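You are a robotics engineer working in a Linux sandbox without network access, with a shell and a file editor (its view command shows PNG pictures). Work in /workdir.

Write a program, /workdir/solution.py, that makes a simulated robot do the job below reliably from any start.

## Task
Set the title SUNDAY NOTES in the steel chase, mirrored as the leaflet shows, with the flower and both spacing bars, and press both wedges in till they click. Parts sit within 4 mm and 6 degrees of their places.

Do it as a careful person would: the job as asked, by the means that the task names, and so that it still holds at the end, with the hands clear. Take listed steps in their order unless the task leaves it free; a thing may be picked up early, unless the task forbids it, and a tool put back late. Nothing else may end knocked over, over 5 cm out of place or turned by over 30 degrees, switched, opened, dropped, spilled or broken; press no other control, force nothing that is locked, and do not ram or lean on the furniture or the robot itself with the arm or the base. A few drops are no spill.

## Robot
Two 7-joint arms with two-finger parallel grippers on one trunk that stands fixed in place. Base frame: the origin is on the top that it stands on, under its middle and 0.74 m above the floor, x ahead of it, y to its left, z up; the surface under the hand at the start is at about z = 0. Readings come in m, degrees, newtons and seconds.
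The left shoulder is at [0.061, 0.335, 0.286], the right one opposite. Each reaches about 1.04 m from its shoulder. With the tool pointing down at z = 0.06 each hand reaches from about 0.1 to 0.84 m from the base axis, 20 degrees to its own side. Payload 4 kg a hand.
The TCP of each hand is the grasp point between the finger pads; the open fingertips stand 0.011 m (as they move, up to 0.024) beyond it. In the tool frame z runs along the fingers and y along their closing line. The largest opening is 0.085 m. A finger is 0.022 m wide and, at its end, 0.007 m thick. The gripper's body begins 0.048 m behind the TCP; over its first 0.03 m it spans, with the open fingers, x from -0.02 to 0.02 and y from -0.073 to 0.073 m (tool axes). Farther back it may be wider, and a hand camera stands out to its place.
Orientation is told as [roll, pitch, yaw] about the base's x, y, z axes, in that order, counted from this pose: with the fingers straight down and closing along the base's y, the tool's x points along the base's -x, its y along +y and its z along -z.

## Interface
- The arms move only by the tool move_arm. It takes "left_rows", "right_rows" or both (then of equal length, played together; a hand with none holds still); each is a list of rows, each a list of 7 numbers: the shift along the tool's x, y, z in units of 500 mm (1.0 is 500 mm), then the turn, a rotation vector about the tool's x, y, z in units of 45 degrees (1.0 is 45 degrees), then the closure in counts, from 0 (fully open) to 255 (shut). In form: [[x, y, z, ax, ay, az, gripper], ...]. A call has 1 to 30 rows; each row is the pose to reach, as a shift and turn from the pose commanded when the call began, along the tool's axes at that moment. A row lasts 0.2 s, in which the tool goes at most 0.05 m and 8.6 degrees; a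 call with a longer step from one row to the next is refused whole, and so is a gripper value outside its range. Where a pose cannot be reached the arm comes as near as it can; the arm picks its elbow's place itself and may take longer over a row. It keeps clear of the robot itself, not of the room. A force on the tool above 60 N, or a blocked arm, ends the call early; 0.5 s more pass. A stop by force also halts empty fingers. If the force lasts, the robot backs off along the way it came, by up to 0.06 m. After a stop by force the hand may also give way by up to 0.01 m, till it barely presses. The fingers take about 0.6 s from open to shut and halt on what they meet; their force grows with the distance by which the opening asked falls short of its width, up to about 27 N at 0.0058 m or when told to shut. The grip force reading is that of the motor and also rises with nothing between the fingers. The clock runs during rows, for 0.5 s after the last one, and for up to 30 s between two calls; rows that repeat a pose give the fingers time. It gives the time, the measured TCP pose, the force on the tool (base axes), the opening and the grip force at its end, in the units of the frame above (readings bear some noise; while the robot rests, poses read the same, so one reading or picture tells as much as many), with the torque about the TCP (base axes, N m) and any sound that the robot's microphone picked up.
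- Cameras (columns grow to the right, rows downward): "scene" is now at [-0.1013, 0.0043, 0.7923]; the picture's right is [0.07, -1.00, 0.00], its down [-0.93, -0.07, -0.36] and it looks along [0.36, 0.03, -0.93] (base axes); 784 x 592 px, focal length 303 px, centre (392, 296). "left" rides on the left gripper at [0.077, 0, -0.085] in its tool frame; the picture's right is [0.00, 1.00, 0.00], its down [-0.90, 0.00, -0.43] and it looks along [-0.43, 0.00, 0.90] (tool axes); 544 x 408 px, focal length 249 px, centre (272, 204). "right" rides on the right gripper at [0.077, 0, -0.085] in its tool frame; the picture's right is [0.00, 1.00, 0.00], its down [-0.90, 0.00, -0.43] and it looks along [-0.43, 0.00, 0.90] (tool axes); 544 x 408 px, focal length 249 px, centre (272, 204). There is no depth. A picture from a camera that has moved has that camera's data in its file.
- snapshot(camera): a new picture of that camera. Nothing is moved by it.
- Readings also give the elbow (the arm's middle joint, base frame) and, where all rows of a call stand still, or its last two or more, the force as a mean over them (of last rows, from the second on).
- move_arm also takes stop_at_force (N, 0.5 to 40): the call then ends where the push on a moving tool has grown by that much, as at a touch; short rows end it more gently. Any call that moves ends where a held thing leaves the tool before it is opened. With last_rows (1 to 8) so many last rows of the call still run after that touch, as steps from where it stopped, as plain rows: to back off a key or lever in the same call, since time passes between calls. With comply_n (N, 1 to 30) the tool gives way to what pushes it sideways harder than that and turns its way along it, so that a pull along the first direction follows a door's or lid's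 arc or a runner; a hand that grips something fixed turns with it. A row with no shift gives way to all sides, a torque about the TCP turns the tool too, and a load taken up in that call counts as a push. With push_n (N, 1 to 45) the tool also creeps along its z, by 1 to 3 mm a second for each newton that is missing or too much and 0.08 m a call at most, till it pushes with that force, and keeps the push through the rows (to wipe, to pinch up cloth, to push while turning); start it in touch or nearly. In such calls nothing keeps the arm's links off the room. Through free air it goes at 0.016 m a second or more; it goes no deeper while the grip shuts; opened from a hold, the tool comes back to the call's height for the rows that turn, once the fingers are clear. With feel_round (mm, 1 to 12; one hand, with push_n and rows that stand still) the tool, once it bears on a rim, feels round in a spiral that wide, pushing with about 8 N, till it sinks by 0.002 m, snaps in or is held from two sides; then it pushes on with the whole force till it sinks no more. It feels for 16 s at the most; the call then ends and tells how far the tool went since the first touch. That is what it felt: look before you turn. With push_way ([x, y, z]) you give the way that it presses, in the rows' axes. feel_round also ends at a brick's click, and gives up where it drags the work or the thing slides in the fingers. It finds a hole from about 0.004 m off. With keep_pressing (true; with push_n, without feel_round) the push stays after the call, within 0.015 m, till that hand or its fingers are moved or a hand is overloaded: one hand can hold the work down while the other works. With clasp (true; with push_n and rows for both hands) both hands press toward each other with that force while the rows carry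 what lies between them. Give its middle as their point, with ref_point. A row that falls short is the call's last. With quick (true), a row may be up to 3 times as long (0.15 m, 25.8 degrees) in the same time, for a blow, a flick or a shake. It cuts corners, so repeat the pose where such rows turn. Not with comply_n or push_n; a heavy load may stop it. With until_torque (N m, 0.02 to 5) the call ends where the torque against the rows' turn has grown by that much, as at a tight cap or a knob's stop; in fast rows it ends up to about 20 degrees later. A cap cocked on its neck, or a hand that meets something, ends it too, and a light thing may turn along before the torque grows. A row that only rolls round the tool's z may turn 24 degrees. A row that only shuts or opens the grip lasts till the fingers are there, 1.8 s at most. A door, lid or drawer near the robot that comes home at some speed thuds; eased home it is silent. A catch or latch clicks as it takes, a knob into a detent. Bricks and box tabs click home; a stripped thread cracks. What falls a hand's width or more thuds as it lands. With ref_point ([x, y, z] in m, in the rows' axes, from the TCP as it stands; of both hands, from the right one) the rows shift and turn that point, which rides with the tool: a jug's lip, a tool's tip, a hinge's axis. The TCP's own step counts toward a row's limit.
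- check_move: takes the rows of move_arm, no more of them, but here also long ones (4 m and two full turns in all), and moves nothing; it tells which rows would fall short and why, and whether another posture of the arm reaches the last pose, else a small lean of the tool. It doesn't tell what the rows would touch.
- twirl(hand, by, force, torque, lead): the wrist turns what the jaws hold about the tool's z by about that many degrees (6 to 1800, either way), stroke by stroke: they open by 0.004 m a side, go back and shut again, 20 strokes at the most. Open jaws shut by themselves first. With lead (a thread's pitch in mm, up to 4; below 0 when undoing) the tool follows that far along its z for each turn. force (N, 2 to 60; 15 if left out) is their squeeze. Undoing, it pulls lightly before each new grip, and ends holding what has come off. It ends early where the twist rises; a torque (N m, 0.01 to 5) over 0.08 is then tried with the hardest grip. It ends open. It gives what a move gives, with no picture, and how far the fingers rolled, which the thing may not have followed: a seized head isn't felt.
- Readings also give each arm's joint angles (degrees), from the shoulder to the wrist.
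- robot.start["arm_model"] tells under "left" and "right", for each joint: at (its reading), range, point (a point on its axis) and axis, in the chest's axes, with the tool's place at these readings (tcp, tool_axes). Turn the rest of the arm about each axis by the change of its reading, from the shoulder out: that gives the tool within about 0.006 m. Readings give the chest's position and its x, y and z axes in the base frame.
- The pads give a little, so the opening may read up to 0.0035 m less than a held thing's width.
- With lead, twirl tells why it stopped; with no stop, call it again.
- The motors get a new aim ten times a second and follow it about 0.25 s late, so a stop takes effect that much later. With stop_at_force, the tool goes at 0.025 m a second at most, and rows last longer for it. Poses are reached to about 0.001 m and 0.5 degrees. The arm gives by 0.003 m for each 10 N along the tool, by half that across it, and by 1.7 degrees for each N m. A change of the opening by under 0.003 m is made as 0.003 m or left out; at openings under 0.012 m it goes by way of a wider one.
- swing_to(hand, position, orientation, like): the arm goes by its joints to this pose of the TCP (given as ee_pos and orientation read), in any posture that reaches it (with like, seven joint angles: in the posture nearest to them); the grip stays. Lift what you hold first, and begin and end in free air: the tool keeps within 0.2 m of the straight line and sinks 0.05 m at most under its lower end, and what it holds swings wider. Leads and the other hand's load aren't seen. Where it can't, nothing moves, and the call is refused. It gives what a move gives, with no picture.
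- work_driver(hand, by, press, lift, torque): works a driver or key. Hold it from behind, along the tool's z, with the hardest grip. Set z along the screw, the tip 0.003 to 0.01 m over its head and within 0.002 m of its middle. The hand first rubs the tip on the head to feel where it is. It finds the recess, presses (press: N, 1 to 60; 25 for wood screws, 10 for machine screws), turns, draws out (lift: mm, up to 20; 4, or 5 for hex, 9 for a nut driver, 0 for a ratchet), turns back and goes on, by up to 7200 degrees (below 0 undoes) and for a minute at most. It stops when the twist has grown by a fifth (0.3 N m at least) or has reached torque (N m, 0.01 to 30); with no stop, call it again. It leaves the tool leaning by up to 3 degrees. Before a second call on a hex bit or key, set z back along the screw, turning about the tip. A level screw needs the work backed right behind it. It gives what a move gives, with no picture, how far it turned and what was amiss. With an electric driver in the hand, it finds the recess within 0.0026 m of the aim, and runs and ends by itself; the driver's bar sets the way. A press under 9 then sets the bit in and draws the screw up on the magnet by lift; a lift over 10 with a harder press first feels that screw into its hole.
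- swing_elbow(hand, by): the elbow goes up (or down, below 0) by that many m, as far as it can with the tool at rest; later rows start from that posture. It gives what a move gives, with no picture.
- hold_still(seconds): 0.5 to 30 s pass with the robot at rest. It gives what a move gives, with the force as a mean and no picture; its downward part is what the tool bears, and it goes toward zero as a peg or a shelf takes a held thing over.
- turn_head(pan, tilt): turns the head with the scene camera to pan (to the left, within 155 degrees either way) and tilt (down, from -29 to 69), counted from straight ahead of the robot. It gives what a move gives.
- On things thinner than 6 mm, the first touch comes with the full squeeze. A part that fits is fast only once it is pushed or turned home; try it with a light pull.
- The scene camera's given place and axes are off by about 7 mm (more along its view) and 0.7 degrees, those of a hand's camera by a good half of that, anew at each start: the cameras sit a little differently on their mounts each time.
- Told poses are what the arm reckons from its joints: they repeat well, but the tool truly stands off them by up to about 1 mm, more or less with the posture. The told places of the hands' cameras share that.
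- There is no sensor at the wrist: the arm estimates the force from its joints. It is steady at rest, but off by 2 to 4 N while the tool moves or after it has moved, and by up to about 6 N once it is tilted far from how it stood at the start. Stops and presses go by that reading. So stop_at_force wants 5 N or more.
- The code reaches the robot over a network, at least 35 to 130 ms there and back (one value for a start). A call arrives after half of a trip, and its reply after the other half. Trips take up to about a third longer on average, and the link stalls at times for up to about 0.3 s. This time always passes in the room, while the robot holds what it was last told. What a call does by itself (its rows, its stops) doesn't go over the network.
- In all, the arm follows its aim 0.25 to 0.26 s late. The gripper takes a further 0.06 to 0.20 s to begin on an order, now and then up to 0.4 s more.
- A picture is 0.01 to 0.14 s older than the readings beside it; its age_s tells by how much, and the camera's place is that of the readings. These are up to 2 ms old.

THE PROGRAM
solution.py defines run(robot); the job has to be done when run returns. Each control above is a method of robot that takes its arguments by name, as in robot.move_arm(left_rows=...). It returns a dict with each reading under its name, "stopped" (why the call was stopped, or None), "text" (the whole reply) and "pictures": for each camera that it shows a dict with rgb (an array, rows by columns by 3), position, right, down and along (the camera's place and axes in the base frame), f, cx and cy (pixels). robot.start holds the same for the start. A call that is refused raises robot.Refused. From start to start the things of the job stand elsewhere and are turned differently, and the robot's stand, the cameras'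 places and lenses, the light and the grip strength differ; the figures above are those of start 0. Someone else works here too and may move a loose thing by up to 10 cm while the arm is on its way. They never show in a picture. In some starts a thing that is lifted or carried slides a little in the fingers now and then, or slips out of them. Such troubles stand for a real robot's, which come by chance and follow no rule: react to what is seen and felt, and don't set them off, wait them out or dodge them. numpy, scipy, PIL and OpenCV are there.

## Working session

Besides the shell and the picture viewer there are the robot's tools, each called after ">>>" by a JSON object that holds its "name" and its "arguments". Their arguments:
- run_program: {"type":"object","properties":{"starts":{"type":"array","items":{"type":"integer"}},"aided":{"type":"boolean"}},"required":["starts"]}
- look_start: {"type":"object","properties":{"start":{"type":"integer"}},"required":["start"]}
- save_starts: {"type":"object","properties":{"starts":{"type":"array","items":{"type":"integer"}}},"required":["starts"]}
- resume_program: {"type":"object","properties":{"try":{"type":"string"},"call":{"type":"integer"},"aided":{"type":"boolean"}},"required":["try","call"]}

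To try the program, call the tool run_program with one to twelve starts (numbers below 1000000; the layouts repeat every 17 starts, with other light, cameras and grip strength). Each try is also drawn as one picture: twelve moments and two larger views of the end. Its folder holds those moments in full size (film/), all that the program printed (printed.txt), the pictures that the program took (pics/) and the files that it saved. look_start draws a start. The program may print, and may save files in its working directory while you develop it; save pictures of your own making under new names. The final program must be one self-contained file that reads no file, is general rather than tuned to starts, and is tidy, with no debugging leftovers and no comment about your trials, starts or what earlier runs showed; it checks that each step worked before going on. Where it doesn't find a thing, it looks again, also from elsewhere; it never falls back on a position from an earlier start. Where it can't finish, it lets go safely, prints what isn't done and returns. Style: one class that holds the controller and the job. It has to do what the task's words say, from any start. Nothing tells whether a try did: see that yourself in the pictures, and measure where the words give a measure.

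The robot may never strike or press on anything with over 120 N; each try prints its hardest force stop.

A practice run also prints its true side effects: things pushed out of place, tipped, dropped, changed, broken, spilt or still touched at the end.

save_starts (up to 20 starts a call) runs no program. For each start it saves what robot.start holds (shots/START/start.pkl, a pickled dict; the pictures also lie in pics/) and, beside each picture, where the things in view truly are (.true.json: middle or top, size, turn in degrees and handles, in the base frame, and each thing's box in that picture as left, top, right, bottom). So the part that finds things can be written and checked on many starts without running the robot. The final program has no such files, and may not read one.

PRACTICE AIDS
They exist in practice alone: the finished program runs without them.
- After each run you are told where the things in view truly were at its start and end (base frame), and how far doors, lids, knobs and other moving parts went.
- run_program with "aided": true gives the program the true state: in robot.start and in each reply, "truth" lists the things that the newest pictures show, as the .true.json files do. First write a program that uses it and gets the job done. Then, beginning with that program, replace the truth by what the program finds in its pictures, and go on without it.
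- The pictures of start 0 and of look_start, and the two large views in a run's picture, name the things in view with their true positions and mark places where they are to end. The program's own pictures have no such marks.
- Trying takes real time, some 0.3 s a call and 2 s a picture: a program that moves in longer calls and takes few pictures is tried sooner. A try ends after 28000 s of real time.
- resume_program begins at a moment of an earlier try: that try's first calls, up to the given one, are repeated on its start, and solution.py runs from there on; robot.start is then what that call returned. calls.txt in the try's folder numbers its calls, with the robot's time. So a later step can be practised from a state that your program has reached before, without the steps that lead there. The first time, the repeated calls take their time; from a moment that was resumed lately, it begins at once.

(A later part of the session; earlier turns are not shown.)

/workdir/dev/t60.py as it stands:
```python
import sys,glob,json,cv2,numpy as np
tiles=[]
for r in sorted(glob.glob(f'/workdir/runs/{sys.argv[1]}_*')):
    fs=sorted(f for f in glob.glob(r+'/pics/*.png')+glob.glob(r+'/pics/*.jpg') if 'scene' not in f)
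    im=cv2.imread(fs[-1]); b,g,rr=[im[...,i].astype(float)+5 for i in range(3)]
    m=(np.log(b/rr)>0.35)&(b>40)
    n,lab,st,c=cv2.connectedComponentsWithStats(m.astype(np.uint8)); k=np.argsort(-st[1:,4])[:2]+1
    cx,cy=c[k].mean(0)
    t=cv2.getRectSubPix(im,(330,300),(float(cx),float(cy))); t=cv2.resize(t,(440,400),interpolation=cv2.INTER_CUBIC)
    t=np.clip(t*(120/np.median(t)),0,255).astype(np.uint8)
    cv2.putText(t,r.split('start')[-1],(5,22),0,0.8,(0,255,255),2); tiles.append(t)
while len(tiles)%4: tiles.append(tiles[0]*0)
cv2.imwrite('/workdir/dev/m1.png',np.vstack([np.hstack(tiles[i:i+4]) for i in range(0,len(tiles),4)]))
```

>>> {"name": "run_program", "arguments": {"starts": [4000,4001,4002,4003,4004,4005,4006,4007,4008,4009,4010,4011]}}

```text
start 4000: the program ran to its end; ended at 886 s after 626 calls; force stops 0; side effects: none; picture: runs/061_start4000/film.png
truly, at the start (base frame, m): letter s block middle [0.304, -0.089, 0.012], turned -135.0 degrees; letter u block middle [0.911, -0.065, 0.012], turned 60.0 degrees; letter n block middle [0.578, 0.047, 0.016], turned 98.0 degrees; letter d block middle [0.709, 0.169, 0.012], turned -137.0 degrees; letter a block middle [0.646, 0.162, 0.012], turned 92.0 degrees; letter y block middle [0.503, -0.093, 0.012], turned 108.0 degrees; spacing bar middle [0.907, -0.127, 0.007], turned -174.0 degrees; letter n block middle [0.727, 0.292, 0.012], turned -43.0 degrees; letter o block middle [0.451, -0.08, 0.012], turned -161.0 degrees; letter t block middle [0.436, 0.236, 0.012], turned 148.0 degrees; letter e block middle [0.893, 0.021, 0.017], turned 109.0 degrees; letter s block middle [1.016, 0.064, 0.012], turned 89.0 degrees; flower block middle [0.248, 0.12, 0.017],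 turned 37.0 degrees; spacing bar middle [0.163, -0.073, 0.007], turned 58.0 degrees; locking wedge middle [0.366, -0.143, 0.009], turned 128.0 degrees; locking wedge middle [0.65, -0.083, 0.009], turned 99.0 degrees
truly, at the end (base frame, m): letter s block middle [0.623, 0.06, 0.016], turned -180.0 degrees; letter u block middle [0.553, 0.01, 0.016], turned -180.0 degrees; letter n block middle [0.577, 0.01, 0.016], turned -180.0 degrees; letter d block middle [0.6, 0.01, 0.016], turned -180.0 degrees; letter a block middle [0.623, 0.01, 0.016], turned -180.0 degrees; letter y block middle [0.647, 0.01, 0.016], turned -180.0 degrees; spacing bar middle [0.6, 0.035, 0.011], turned -180.0 degrees; letter n block middle [0.535, 0.06, 0.016], turned -180.0 degrees; letter o block middle [0.56, 0.06, 0.016], turned -180.0 degrees; letter t block middle [0.582, 0.06, 0.016], turned -180.0 degrees; letter e block middle [0.604, 0.06, 0.016], turned -180.0 degrees; letter s block middle [0.532, 0.01, 0.016], turned -180.0 degrees; flower block middle [0.646, 0.061, 0.016], turned 0.0 degrees; spacing bar middle [0.6, 0.086, 0.011], turned 0.0 degrees; locking wedge middle [0.668, 0.061, 0.021], turned -180.0 degrees; locking wedge middle [0.668, 0.011, 0.021], turned 0.0 degrees
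Trouble: the N is not in the right hand
The title is set, and both wedges have clicked.

start 4001: the program ran to its end; ended at 1004 s after 685 calls; force stops 0; side effects: none; picture: runs/061_start4001/film.png
truly, at the start (base frame, m): letter s block middle [0.137, 0.055, 0.012], turned -140.0 degrees; letter u block middle [0.194, 0.253, 0.012], turned 152.0 degrees; letter n block middle [0.169, -0.21, 0.012], turned -96.0 degrees; letter y block middle [0.579, -0.15, 0.012], turned 9.0 degrees; spacing bar middle [0.521, 0.447, 0.007], turned -129.0 degrees; letter n block middle [0.262, 0.358, 0.017], turned 108.0 degrees; letter o block middle [0.318, -0.135, 0.017], turned -45.0 degrees; letter t block middle [0.136, 0.123, 0.012], turned 155.0 degrees; letter e block middle [0.299, 0.159, 0.016], turned 113.0 degrees; letter s block middle [0.186, 0.317, 0.012], turned 63.0 degrees; flower block middle [0.152, -0.125, 0.012], turned -64.0 degrees; spacing bar middle [0.433, -0.255, 0.007], turned -114.0 degrees; locking wedge middle [0.429, 0.101, 0.009], turned -176.0 degrees; locking wedge middle [0.405, 0.212, 0.009], turned 96.0 degrees; type board middle [0.305, 0.425, 0.003], turned -90.0 degrees; leaflet middle [0.609, 0.115, 0.133], turned -103.0 degrees
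truly, at the end (base frame, m): letter s block middle [0.29, 0.172, 0.016], turned -90.0 degrees; letter u block middle [0.34, 0.103, 0.016], turned -90.0 degrees; letter n block middle [0.29, 0.085, 0.016], turned -90.0 degrees; letter d block middle [0.34, 0.151, 0.016], turned -90.0 degrees; letter a block middle [0.34, 0.173, 0.016], turned -90.0 degrees; letter y block middle [0.34, 0.197, 0.016], turned -90.0 degrees; spacing bar middle [0.315, 0.15, 0.011], turned -90.0 degrees; letter n block middle [0.34, 0.127, 0.016], turned -90.0 degrees; letter o block middle [0.29, 0.109, 0.016], turned -90.0 degrees; letter t block middle [0.29, 0.132, 0.016], turned -90.0 degrees; letter e block middle [0.29, 0.153, 0.016], turned -90.0 degrees; letter s block middle [0.34, 0.082, 0.016], turned -90.0 degrees; flower block middle [0.29, 0.195, 0.016], turned -90.0 degrees; spacing bar middle [0.264, 0.15, 0.011], turned -90.0 degrees; locking wedge middle [0.289, 0.218, 0.021], turned 90.0 degrees; locking wedge middle [0.339, 0.218, 0.021], turned 90.0 degrees
The title is set, and both wedges have clicked.

start 4002: the program ran to its end; ended at 813 s after 563 calls; force stops 0; side effects: none; picture: runs/061_start4002/film.png
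truly, at the start (base frame, m): letter s block middle [0.215, -0.091, 0.012], turned 85.0 degrees; letter u block middle [0.484, -0.053, 0.012], turned -82.0 degrees; letter n block middle [0.038, 0.13, 0.012], turned 36.0 degrees; letter d block middle [0.712, 0.233, 0.012], turned 7.0 degrees; letter a block middle [0.944, 0.031, 0.012], turned 152.0 degrees; letter y block middle [0.221, -0.143, 0.012], turned -95.0 degrees; spacing bar middle [0.843, -0.178, 0.007], turned -61.0 degrees; letter n block middle [0.668, -0.085, 0.015], turned -148.0 degrees; letter o block middle [0.101, -0.071, 0.012], turned -64.0 degrees; letter t block middle [0.537, 0.022, 0.016], turned 37.0 degrees; letter e block middle [0.719, 0.083, 0.017], turned 111.0 degrees; letter s block middle [0.776, 0.046, 0.017], turned 112.0 degrees; flower block middle [0.252, 0.207, 0.012], turned -111.0 degrees; spacing bar middle [0.374, -0.067, 0.007], turned 72.0 degrees; locking wedge middle [0.567, -0.097, 0.009], turned -56.0 degrees; locking wedge middle [0.471, 0.21, 0.009], turned 122.0 degrees
truly, at the end (base frame, m): letter s block middle [0.432, 0.01, 0.016], turned 180.0 degrees; letter u block middle [0.453, 0.01, 0.016], turned 180.0 degrees; letter n block middle [0.435, 0.06, 0.016], turned 180.0 degrees; letter d block middle [0.5, 0.01, 0.016], turned 180.0 degrees; letter a block middle [0.523, 0.01, 0.016], turned 180.0 degrees; letter y block middle [0.546, 0.01, 0.016], turned 180.0 degrees; spacing bar middle [0.5, 0.086, 0.011], turned -180.0 degrees; letter n block middle [0.477, 0.01, 0.016], turned 180.0 degrees; letter o block middle [0.459, 0.06, 0.016], turned 180.0 degrees; letter t block middle [0.482, 0.06, 0.016], turned 180.0 degrees; letter e block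 middle [0.503, 0.06, 0.016], turned 180.0 degrees; letter s block middle [0.522, 0.06, 0.016], turned 180.0 degrees; flower block middle [0.545, 0.06, 0.016], turned 0.0 degrees; spacing bar middle [0.5, 0.035, 0.011], turned 0.0 degrees; locking wedge middle [0.568, 0.011, 0.021], turned 0.0 degrees; locking wedge middle [0.568, 0.061, 0.021], turned 0.0 degrees
The title is set, and both wedges have clicked.

start 4003: the program ran to its end; ended at 798 s after 551 calls; force stops 0; side effects: none; picture: runs/061_start4003/film.png
truly, at the start (base frame, m): letter s block middle [0.164, -0.047, 0.012], turned 82.0 degrees; letter u block middle [0.429, 0.102, 0.012], turned 83.0 degrees; letter n block middle [0.25, 0.004, 0.016], turned -22.0 degrees; letter d block middle [0.223, 0.487, 0.015], turned -77.0 degrees; letter a block middle [0.325, 0.176, 0.012], turned -96.0 degrees; letter y block middle [0.464, -0.067, 0.012], turned -25.0 degrees; spacing bar middle [0.525, 0.368, 0.007], turned 125.0 degrees; letter n block middle [0.312, 0.279, 0.015], turned -136.0 degrees; letter o block middle [0.403, -0.105, 0.012], turned 42.0 degrees; letter t block middle [0.387, -0.049, 0.012], turned -28.0 degrees; letter e block middle [0.423, 0.173, 0.012], turned -133.0 degrees; letter s block middle [0.161, 0.326, 0.015], turned 168.0 degrees; flower block middle [0.101, -0.115, 0.012], turned -137.0 degrees; spacing bar middle [0.449, -0.256, 0.007], turned 114.0 degrees; locking wedge middle [0.371, 0.038, 0.009], turned 18.0 degrees; locking wedge middle [0.103, 0.065, 0.009], turned 41.0 degrees
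truly, at the end (base frame, m): letter s block middle [0.29, -0.018, 0.016], turned -90.0 degrees; letter u block middle [0.29, 0.003, 0.016], turned -90.0 degrees; letter n block middle [0.29, 0.027, 0.016], turned -90.0 degrees; letter d block middle [0.29, 0.051, 0.016], turned -90.0 degrees; letter a block middle [0.29, 0.073, 0.016], turned -90.0 degrees; letter y block middle [0.29, 0.096, 0.016], turned -90.0 degrees; spacing bar middle [0.215, 0.05, 0.011], turned 90.0 degrees; letter n block middle [0.24, -0.015, 0.016], turned -90.0 degrees; letter o block middle [0.24, 0.009, 0.016], turned 90.0 degrees; letter t block middle [0.24, 0.032, 0.016], turned -90.0 degrees; letter e block middle [0.24, 0.053, 0.016], turned -90.0 degrees; letter s block middle [0.24, 0.073, 0.016], turned -90.0 degrees; flower block middle [0.24, 0.095, 0.016], turned -90.0 degrees; spacing bar middle [0.265, 0.05, 0.011], turned 90.0 degrees; locking wedge middle [0.289, 0.118, 0.021], turned 90.0 degrees; locking wedge middle [0.239, 0.118, 0.021], turned 90.0 degrees
Trouble: the arm fell short
Trouble: the arm fell short
The title is set, and both wedges have clicked.

start 4004: the program ran to its end; ended at 822 s after 543 calls; force stops 0; side effects: none; picture: runs/061_start4004/film.png
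truly, at the start (base frame, m): letter s block middle [0.238, -0.361, 0.017], turned 5.0 degrees; letter u block middle [0.305, -0.041, 0.016], turned 49.0 degrees; letter n block middle [0.229, -0.189, 0.012], turned -111.0 degrees; letter d block middle [0.196, 0.051, 0.012], turned -126.0 degrees; letter a block middle [0.297, 0.156, 0.017], turned 99.0 degrees; letter y block middle [0.445, -0.19, 0.012], turned 90.0 degrees; spacing bar middle [0.239, 0.366, 0.007], turned -167.0 degrees; letter n block middle [0.476, 0.257, 0.012], turned -86.0 degrees; letter o block middle [0.496, -0.052, 0.012], turned 13.0 degrees; letter t block middle [0.408, -0.09, 0.012], turned -4.0 degrees; letter e block middle [0.44, -0.031, 0.012], turned -126.0 degrees; letter s block middle [0.176, -0.106, 0.012], turned -13.0 degrees; flower block middle [0.497, -0.231, 0.012], turned -59.0 degrees; spacing bar middle [0.539, -0.33, 0.007], turned 135.0 degrees; locking wedge middle [0.114, 0.0, 0.009], turned 26.0 degrees; locking wedge middle [0.452, 0.078, 0.009], turned 179.0 degrees
truly, at the end (base frame, m): letter s block middle [0.29, -0.027, 0.016], turned -90.0 degrees; letter u block middle [0.34, -0.097, 0.016], turned -90.0 degrees; letter n block middle [0.34, -0.073, 0.016], turned -90.0 degrees; letter d block middle [0.34, -0.05, 0.016], turned -90.0 degrees; letter a block middle [0.34, -0.027, 0.016], turned -90.0 degrees; letter y block middle [0.34, -0.003, 0.016], turned -90.0 degrees; spacing bar middle [0.264, -0.05, 0.011], turned 90.0 degrees; letter n block middle [0.29, -0.115, 0.016], turned -90.0 degrees; letter o block middle [0.29, -0.091, 0.016], turned 90.0 degrees; letter t block middle [0.29, -0.068, 0.016], turned -90.0 degrees; letter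 e block middle [0.29, -0.047, 0.016], turned -90.0 degrees; letter s block middle [0.34, -0.118, 0.016], turned -90.0 degrees; flower block middle [0.29, -0.004, 0.016], turned -90.0 degrees; spacing bar middle [0.315, -0.05, 0.011], turned 90.0 degrees; locking wedge middle [0.289, 0.018, 0.021], turned -90.0 degrees; locking wedge middle [0.339, 0.018, 0.021], turned 90.0 degrees
The title is set, and both wedges have clicked.

start 4005: the program ran to its end; ended at 760 s after 528 calls; force stops 0; side effects: none; picture: runs/061_start4005/film.png
truly, at the start (base frame, m): letter s block middle [0.149, -0.142, 0.012], turned -26.0 degrees; letter u block middle [0.118, 0.257, 0.012], turned 32.0 degrees; letter n block middle [0.174, 0.077, 0.012], turned -8.0 degrees; letter d block middle [0.476, 0.138, 0.012], turned 57.0 degrees; letter a block middle [0.39, 0.379, 0.016], turned 138.0 degrees; letter y block middle [0.432, -0.136, 0.012], turned -82.0 degrees; spacing bar middle [0.416, 0.245, 0.007], turned -87.0 degrees; letter n block middle [0.423, 0.102, 0.012], turned 173.0 degrees; letter o block middle [0.293, -0.335, 0.017], turned -89.0 degrees; letter t block middle [0.5, -0.138, 0.012], turned -66.0 degrees; letter e block middle [0.32, 0.357, 0.017], turned 127.0 degrees; letter s block middle [0.354, -0.118, 0.012], turned 36.0 degrees; flower block middle [0.173, -0.015, 0.012], turned 84.0 degrees; spacing bar middle [0.521, -0.267, 0.007], turned 140.0 degrees; locking wedge middle [0.519, 0.277, 0.009], turned -144.0 degrees; locking wedge middle [0.444, 0.019, 0.009], turned -18.0 degrees
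truly, at the end (base frame, m): letter s block middle [0.29, 0.022, 0.016], turned -90.0 degrees; letter u block middle [0.34, -0.047, 0.016], turned -90.0 degrees; letter n block middle [0.34, -0.023, 0.016], turned -90.0 degrees; letter d block middle [0.34, 0.0, 0.016], turned -90.0 degrees; letter a block middle [0.34, 0.022, 0.016], turned -90.0 degrees; letter y block middle [0.34, 0.046, 0.016], turned -90.0 degrees; spacing bar middle [0.315, 0.0, 0.011], turned 90.0 degrees; letter n block middle [0.29, -0.065, 0.016], turned -90.0 degrees; letter o block middle [0.29, -0.041, 0.016], turned 90.0 degrees; letter t block middle [0.29, -0.018, 0.016], turned -90.0 degrees; letter e block middle [0.29, 0.003, 0.016], turned -90.0 degrees; letter s block middle [0.34, -0.068, 0.016], turned -90.0 degrees; flower block middle [0.29, 0.045, 0.016], turned 90.0 degrees; spacing bar middle [0.264, 0.0, 0.011], turned -90.0 degrees; locking wedge middle [0.289, 0.068, 0.021], turned -90.0 degrees; locking wedge middle [0.339, 0.068, 0.021], turned -90.0 degrees
The title is set, and both wedges have clicked.

start 4006: the program ran to its end; ended at 878 s after 586 calls; force stops 0; side effects: none; picture: runs/061_start4006/film.png
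truly, at the start (base frame, m): letter s block middle [0.479, -0.058, 0.012], turned 136.0 degrees; letter u block middle [0.083, 0.205, 0.012], turned -23.0 degrees; letter n block middle [0.026, -0.162, 0.012], turned -42.0 degrees; letter d block middle [0.306, 0.424, 0.017], turned 113.0 degrees; letter a block middle [0.213, 0.38, 0.017], turned 5.0 degrees; letter y block middle [0.189, -0.034, 0.017], turned 87.0 degrees; spacing bar middle [0.26, 0.291, 0.007], turned 178.0 degrees; letter n block middle [0.403, 0.503, 0.012], turned -47.0 degrees; letter o block middle [0.139, 0.025, 0.012], turned 28.0 degrees; letter t block middle [0.24, 0.11, 0.016], turned 167.0 degrees; letter s block middle [0.119, 0.141, 0.012], turned 104.0 degrees; flower block middle [0.403, -0.026, 0.012], turned 2.0 degrees; spacing bar middle [0.33, -0.304, 0.007], turned -9.0 degrees; locking wedge middle [0.385, -0.166, 0.009], turned 31.0 degrees; locking wedge middle [0.076, 0.089, 0.009], turned 9.0 degrees; type board middle [0.255, 0.425, 0.003], turned -90.0 degrees
truly, at the end (base frame, m): letter s block middle [0.29, 0.082, 0.016], turned -90.0 degrees; letter u block middle [0.29, 0.103, 0.016], turned -90.0 degrees; letter n block middle [0.24, 0.086, 0.016], turned -90.0 degrees; letter d block middle [0.29, 0.151, 0.016], turned -90.0 degrees; letter a block middle [0.29, 0.174, 0.016], turned -90.0 degrees; letter y block middle [0.29, 0.197, 0.016], turned -90.0 degrees; spacing bar middle [0.265, 0.15, 0.011], turned -90.0 degrees; letter n block middle [0.29, 0.128, 0.016], turned -90.0 degrees; letter o block middle [0.24, 0.109, 0.016], turned 90.0 degrees; letter t block middle [0.24, 0.132, 0.016], turned -90.0 degrees; letter e block middle [0.24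, 0.153, 0.016], turned -90.0 degrees; letter s block middle [0.239, 0.173, 0.016], turned -90.0 degrees; flower block middle [0.239, 0.196, 0.016], turned 90.0 degrees; spacing bar middle [0.214, 0.15, 0.011], turned 90.0 degrees; locking wedge middle [0.239, 0.218, 0.021], turned -91.0 degrees; locking wedge middle [0.289, 0.218, 0.021], turned 90.0 degrees
Trouble: stopped in row 1 (right hand): the held thing left the tool; the commanded pose is now the measured one
Trouble: stopped in row 18 (left hand): the held thing left the tool; the commanded pose is now the measured one
The title is set, and both wedges have clicked.

start 4007: the program ran to its end; ended at 813 s after 554 calls; force stops 0; side effects: none; picture: runs/061_start4007/film.png
truly, at the start (base frame, m): letter s block middle [0.582, -0.215, 0.012], turned 176.0 degrees; letter u block middle [0.405, 0.13, 0.012], turned 110.0 degrees; letter n block middle [0.182, -0.341, 0.012], turned -177.0 degrees; letter d block middle [0.188, 0.056, 0.012], turned 139.0 degrees; letter a block middle [0.453, 0.297, 0.012], turned 167.0 degrees; letter y block middle [0.133, -0.221, 0.012], turned 165.0 degrees; spacing bar middle [0.317, 0.495, 0.007], turned -59.0 degrees; letter n block middle [0.273, 0.255, 0.017], turned 66.0 degrees; letter o block middle [0.302, -0.402, 0.012], turned -174.0 degrees; letter t block middle [0.194, -0.039, 0.012], turned -37.0 degrees; letter e block middle [0.316, 0.105, 0.016], turned 131.0 degrees; letter s block middle [0.46, 0.196, 0.012], turned -153.0 degrees; flower block middle [0.381, -0.178, 0.017], turned 136.0 degrees; spacing bar middle [0.423, -0.024, 0.007], turned 123.0 degrees; locking wedge middle [0.485, 0.086, 0.009], turned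 -171.0 degrees; locking wedge middle [0.349, 0.195, 0.009], turned -176.0 degrees
truly, at the end (base frame, m): letter s block middle [0.34, -0.018, 0.016], turned -90.0 degrees; letter u block middle [0.34, 0.003, 0.016], turned -90.0 degrees; letter n block middle [0.289, -0.015, 0.016], turned -90.0 degrees; letter d block middle [0.34, 0.05, 0.016], turned -90.0 degrees; letter a block middle [0.34, 0.073, 0.016], turned -90.0 degrees; letter y block middle [0.34, 0.096, 0.016], turned -90.0 degrees; spacing bar middle [0.264, 0.05, 0.011], turned -90.0 degrees; letter n block middle [0.34, 0.027, 0.016], turned -90.0 degrees; letter o block middle [0.289, 0.009, 0.016], turned -90.0 degrees; letter t block middle [0.289, 0.032, 0.016], turned -90.0 degrees; letter e block middle [0.289, 0.053, 0.016], turned -90.0 degrees; letter s block middle [0.289, 0.072, 0.016], turned -90.0 degrees; flower block middle [0.29, 0.095, 0.016], turned -90.0 degrees; spacing bar middle [0.314, 0.05, 0.011], turned 90.0 degrees; locking wedge middle [0.289, 0.118, 0.021], turned -90.0 degrees; locking wedge middle [0.339, 0.118, 0.021], turned -90.0 degrees
The title is set, and both wedges have clicked.

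start 4008: the program ran to its end; ended at 726 s after 501 calls; force stops 0; side effects: none; picture: runs/061_start4008/film.png
truly, at the start (base frame, m): letter s block middle [0.497, 0.116, 0.012], turned 99.0 degrees; letter u block middle [0.136, 0.181, 0.012], turned 37.0 degrees; letter n block middle [0.198, 0.179, 0.012], turned 81.0 degrees; letter d block middle [0.454, 0.279, 0.012], turned -62.0 degrees; letter a block middle [0.408, 0.21, 0.012], turned 75.0 degrees; letter y block middle [0.11, 0.041, 0.012], turned -57.0 degrees; spacing bar middle [0.433, 0.414, 0.007], turned -95.0 degrees; letter n block middle [0.226, 0.52, 0.017], turned -110.0 degrees; letter o block middle [0.166, 0.098, 0.012], turned 46.0 degrees; letter t block middle [0.527, -0.125, 0.012], turned -139.0 degrees; letter s block middle [0.512, 0.416, 0.012], turned 120.0 degrees; flower block middle [0.4, -0.296, 0.012], turned -107.0 degrees; spacing bar middle [0.437, -0.115, 0.007], turned -90.0 degrees; locking wedge middle [0.485, 0.193, 0.009], turned -62.0 degrees; locking wedge middle [0.481, 0.0, 0.009], turned -84.0 degrees; type board middle [0.305, -0.125, 0.003], turned -90.0 degrees
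truly, at the end (base frame, m): letter s block middle [0.34, 0.082, 0.016], turned -90.0 degrees; letter u block middle [0.34, 0.103, 0.016], turned -90.0 degrees; letter n block middle [0.34, 0.127, 0.016], turned -90.0 degrees; letter d block middle [0.34, 0.15, 0.016], turned -90.0 degrees; letter a block middle [0.34, 0.172, 0.016], turned -90.0 degrees; letter y block middle [0.339, 0.196, 0.016], turned -90.0 degrees; spacing bar middle [0.264, 0.15, 0.011], turned -90.0 degrees; letter n block middle [0.29, 0.085, 0.016], turned -90.0 degrees; letter o block middle [0.29, 0.109, 0.016], turned 90.0 degrees; letter t block middle [0.29, 0.132, 0.016], turned -90.0 degrees; letter e block middle [0.289, 0.153, 0.016], turned -90.0 degrees; letter s block middle [0.289, 0.172, 0.016], turned -90.0 degrees; flower block middle [0.289, 0.195, 0.016], turned 90.0 degrees; spacing bar middle [0.315, 0.15, 0.011], turned -90.0 degrees; locking wedge middle [0.339, 0.218, 0.021], turned -90.0 degrees; locking wedge middle [0.289, 0.218, 0.021], turned -90.0 degrees
The title is set, and both wedges have clicked.

start 4009: the program ran to its end; ended at 923 s after 601 calls; force stops 0; side effects: none; picture: runs/061_start4009/film.png
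truly, at the start (base frame, m): letter s block middle [0.548, -0.07, 0.012], turned -100.0 degrees; letter u block middle [0.687, 0.239, 0.012], turned 116.0 degrees; letter n block middle [0.466, 0.001, 0.012], turned 1.0 degrees; letter d block middle [0.652, -0.064, 0.012], turned -75.0 degrees; letter a block middle [0.617, -0.137, 0.012], turned 26.0 degrees; letter y block middle [0.637, 0.048, 0.016], turned -19.0 degrees; spacing bar middle [0.841, 0.291, 0.007], turned 132.0 degrees; letter n block middle [0.964, -0.136, 0.012], turned -29.0 degrees; letter o block middle [0.533, -0.15, 0.012], turned 26.0 degrees; letter t block middle [0.618, 0.171, 0.012], turned -82.0 degrees; letter e block middle [0.579, 0.042, 0.016], turned 29.0 degrees; letter s block middle [0.819, -0.201, 0.012], turned 68.0 degrees; flower block middle [0.224, 0.219, 0.012], turned 14.0 degrees; spacing bar middle [0.34, -0.103, 0.007], turned 35.0 degrees; locking wedge middle [0.455, -0.081, 0.009], turned -91.0 degrees; locking wedge middle [0.713, -0.026, 0.009], turned 151.0 degrees
truly, at the end (base frame, m): letter s block middle [0.532, 0.01, 0.016], turned -180.0 degrees; letter u block middle [0.553, 0.01, 0.016], turned -180.0 degrees; letter n block middle [0.577, 0.01, 0.016], turned -180.0 degrees; letter d block middle [0.601, 0.01, 0.016], turned -180.0 degrees; letter a block middle [0.624, 0.01, 0.016], turned -180.0 degrees; letter y block middle [0.647, 0.01, 0.016], turned -180.0 degrees; spacing bar middle [0.6, 0.035, 0.011], turned 0.0 degrees; letter n block middle [0.535, 0.06, 0.016], turned -180.0 degrees; letter o block middle [0.559, 0.06, 0.016], turned -180.0 degrees; letter t block middle [0.582, 0.06, 0.016], turned -180.0 degrees; letter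 e block middle [0.603, 0.06, 0.016], turned -180.0 degrees; letter s block middle [0.623, 0.06, 0.016], turned -180.0 degrees; flower block middle [0.645, 0.06, 0.016], turned 0.0 degrees; spacing bar middle [0.6, 0.086, 0.011], turned 0.0 degrees; locking wedge middle [0.668, 0.061, 0.021], turned 0.0 degrees; locking wedge middle [0.668, 0.011, 0.021], turned -180.0 degrees
Trouble: the U is not in the left hand
The title is set, and both wedges have clicked.

start 4010: the program ran to its end; ended at 811 s after 578 calls; force stops 0; side effects: none; picture: runs/061_start4010/film.png
truly, at the start (base frame, m): letter s block middle [0.505, -0.277, 0.012], turned 177.0 degrees; letter u block middle [0.242, 0.219, 0.017], turned 102.0 degrees; letter n block middle [0.334, -0.365, 0.017], turned 107.0 degrees; letter d block middle [0.175, 0.223, 0.017], turned -67.0 degrees; letter a block middle [0.223, 0.141, 0.017], turned 39.0 degrees; letter y block middle [0.415, 0.04, 0.012], turned 104.0 degrees; spacing bar middle [0.413, 0.203, 0.007], turned -93.0 degrees; letter n block middle [0.481, 0.198, 0.012], turned -33.0 degrees; letter o block middle [0.217, -0.35, 0.015], turned 105.0 degrees; letter t block middle [0.288, -0.163, 0.015], turned -175.0 degrees; letter e block middle [0.29, -0.022, 0.016], turned 6.0 degrees; letter s block middle [0.461, -0.122, 0.012], turned -70.0 degrees; flower block middle [0.381, -0.206, 0.014], turned 0.0 degrees; spacing bar middle [0.416, -0.332, 0.007], turned 86.0 degrees; locking wedge middle [0.474, 0.104, 0.009], turned -132.0 degrees; locking wedge middle [0.074, -0.188, 0.009], turned -11.0 degrees
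truly, at the end (base frame, m): letter s block middle [0.29, -0.028, 0.016], turned -90.0 degrees; letter u block middle [0.34, -0.097, 0.016], turned -90.0 degrees; letter n block middle [0.29, -0.115, 0.016], turned -90.0 degrees; letter d block middle [0.34, -0.049, 0.016], turned -90.0 degrees; letter a block middle [0.34, -0.027, 0.016], turned -90.0 degrees; letter y block middle [0.34, -0.003, 0.016], turned -90.0 degrees; spacing bar middle [0.315, -0.05, 0.011], turned 90.0 degrees; letter n block middle [0.34, -0.073, 0.016], turned -90.0 degrees; letter o block middle [0.29, -0.091, 0.016], turned 90.0 degrees; letter t block middle [0.29, -0.068, 0.016], turned -90.0 degrees; letter e block middle [0.29, -0.047, 0.016], turned -90.0 degrees; letter s block middle [0.34, -0.118, 0.016], turned -90.0 degrees; flower block middle [0.29, -0.006, 0.016], turned -90.0 degrees; spacing bar middle [0.265, -0.05, 0.011], turned 90.0 degrees; locking wedge middle [0.339, 0.018, 0.021], turned -90.0 degrees; locking wedge middle [0.289, 0.018, 0.021], turned 90.0 degrees
Trouble: stopped in row 9 (right hand): the held thing left the tool; the commanded pose is now the measured one
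The title is set, and both wedges have clicked.

start 4011: the program ran to its end; ended at 750 s after 543 calls; force stops 0; side effects: none; picture: runs/061_start4011/film.png
truly, at the start (base frame, m): letter s block middle [0.402, -0.26, 0.012], turned -78.0 degrees; letter u block middle [0.373, 0.348, 0.017], turned -49.0 degrees; letter n block middle [0.48, -0.253, 0.012], turned -48.0 degrees; letter d block middle [0.184, 0.243, 0.012], turned -2.0 degrees; letter a block middle [0.155, 0.305, 0.012], turned -126.0 degrees; letter y block middle [0.402, -0.014, 0.012], turned 11.0 degrees; spacing bar middle [0.509, 0.433, 0.007], turned 90.0 degrees; letter n block middle [0.335, 0.511, 0.017], turned -102.0 degrees; letter o block middle [0.462, 0.093, 0.012], turned 14.0 degrees; letter t block middle [0.3, 0.177, 0.016], turned -21.0 degrees; letter e block middle [0.402, 0.149, 0.012], turned -7.0 degrees; flower block middle [0.144, -0.005, 0.017], turned -55.0 degrees; spacing bar middle [0.509, -0.144, 0.007], turned -7.0 degrees; locking wedge middle [0.47, 0.168, 0.009], turned 146.0 degrees; locking wedge middle [0.466, 0.278, 0.009], turned -15.0 degrees; type board middle [0.305, 0.425, 0.003], turned -90.0 degrees
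truly, at the end (base frame, m): letter s block middle [0.34, 0.083, 0.016], turned -90.0 degrees; letter u block middle [0.34, 0.104, 0.016], turned -90.0 degrees; letter n block middle [0.34, 0.128, 0.016], turned -90.0 degrees; letter d block middle [0.34, 0.151, 0.016], turned -90.0 degrees; letter a block middle [0.34, 0.173, 0.016], turned -90.0 degrees; letter y block middle [0.34, 0.197, 0.016], turned -90.0 degrees; spacing bar middle [0.264, 0.15, 0.011], turned 90.0 degrees; letter n block middle [0.289, 0.086, 0.016], turned -90.0 degrees; letter o block middle [0.289, 0.11, 0.016], turned 90.0 degrees; letter t block middle [0.289, 0.133, 0.016], turned -90.0 degrees; letter e block middle [0.289, 0.154, 0.016], turned -90.0 degrees; letter s block middle [0.289, 0.173, 0.016], turned -90.0 degrees; flower block middle [0.29, 0.195, 0.016], turned -90.0 degrees; spacing bar middle [0.315, 0.15, 0.011], turned -90.0 degrees; locking wedge middle [0.339, 0.218, 0.021], turned 90.0 degrees; locking wedge middle [0.289, 0.218, 0.021], turned -90.0 degrees
The title is set, and both wedges have clicked.
```

```bash
cd /workdir && python dev/t60.py 061
```

```text
(no output)
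```

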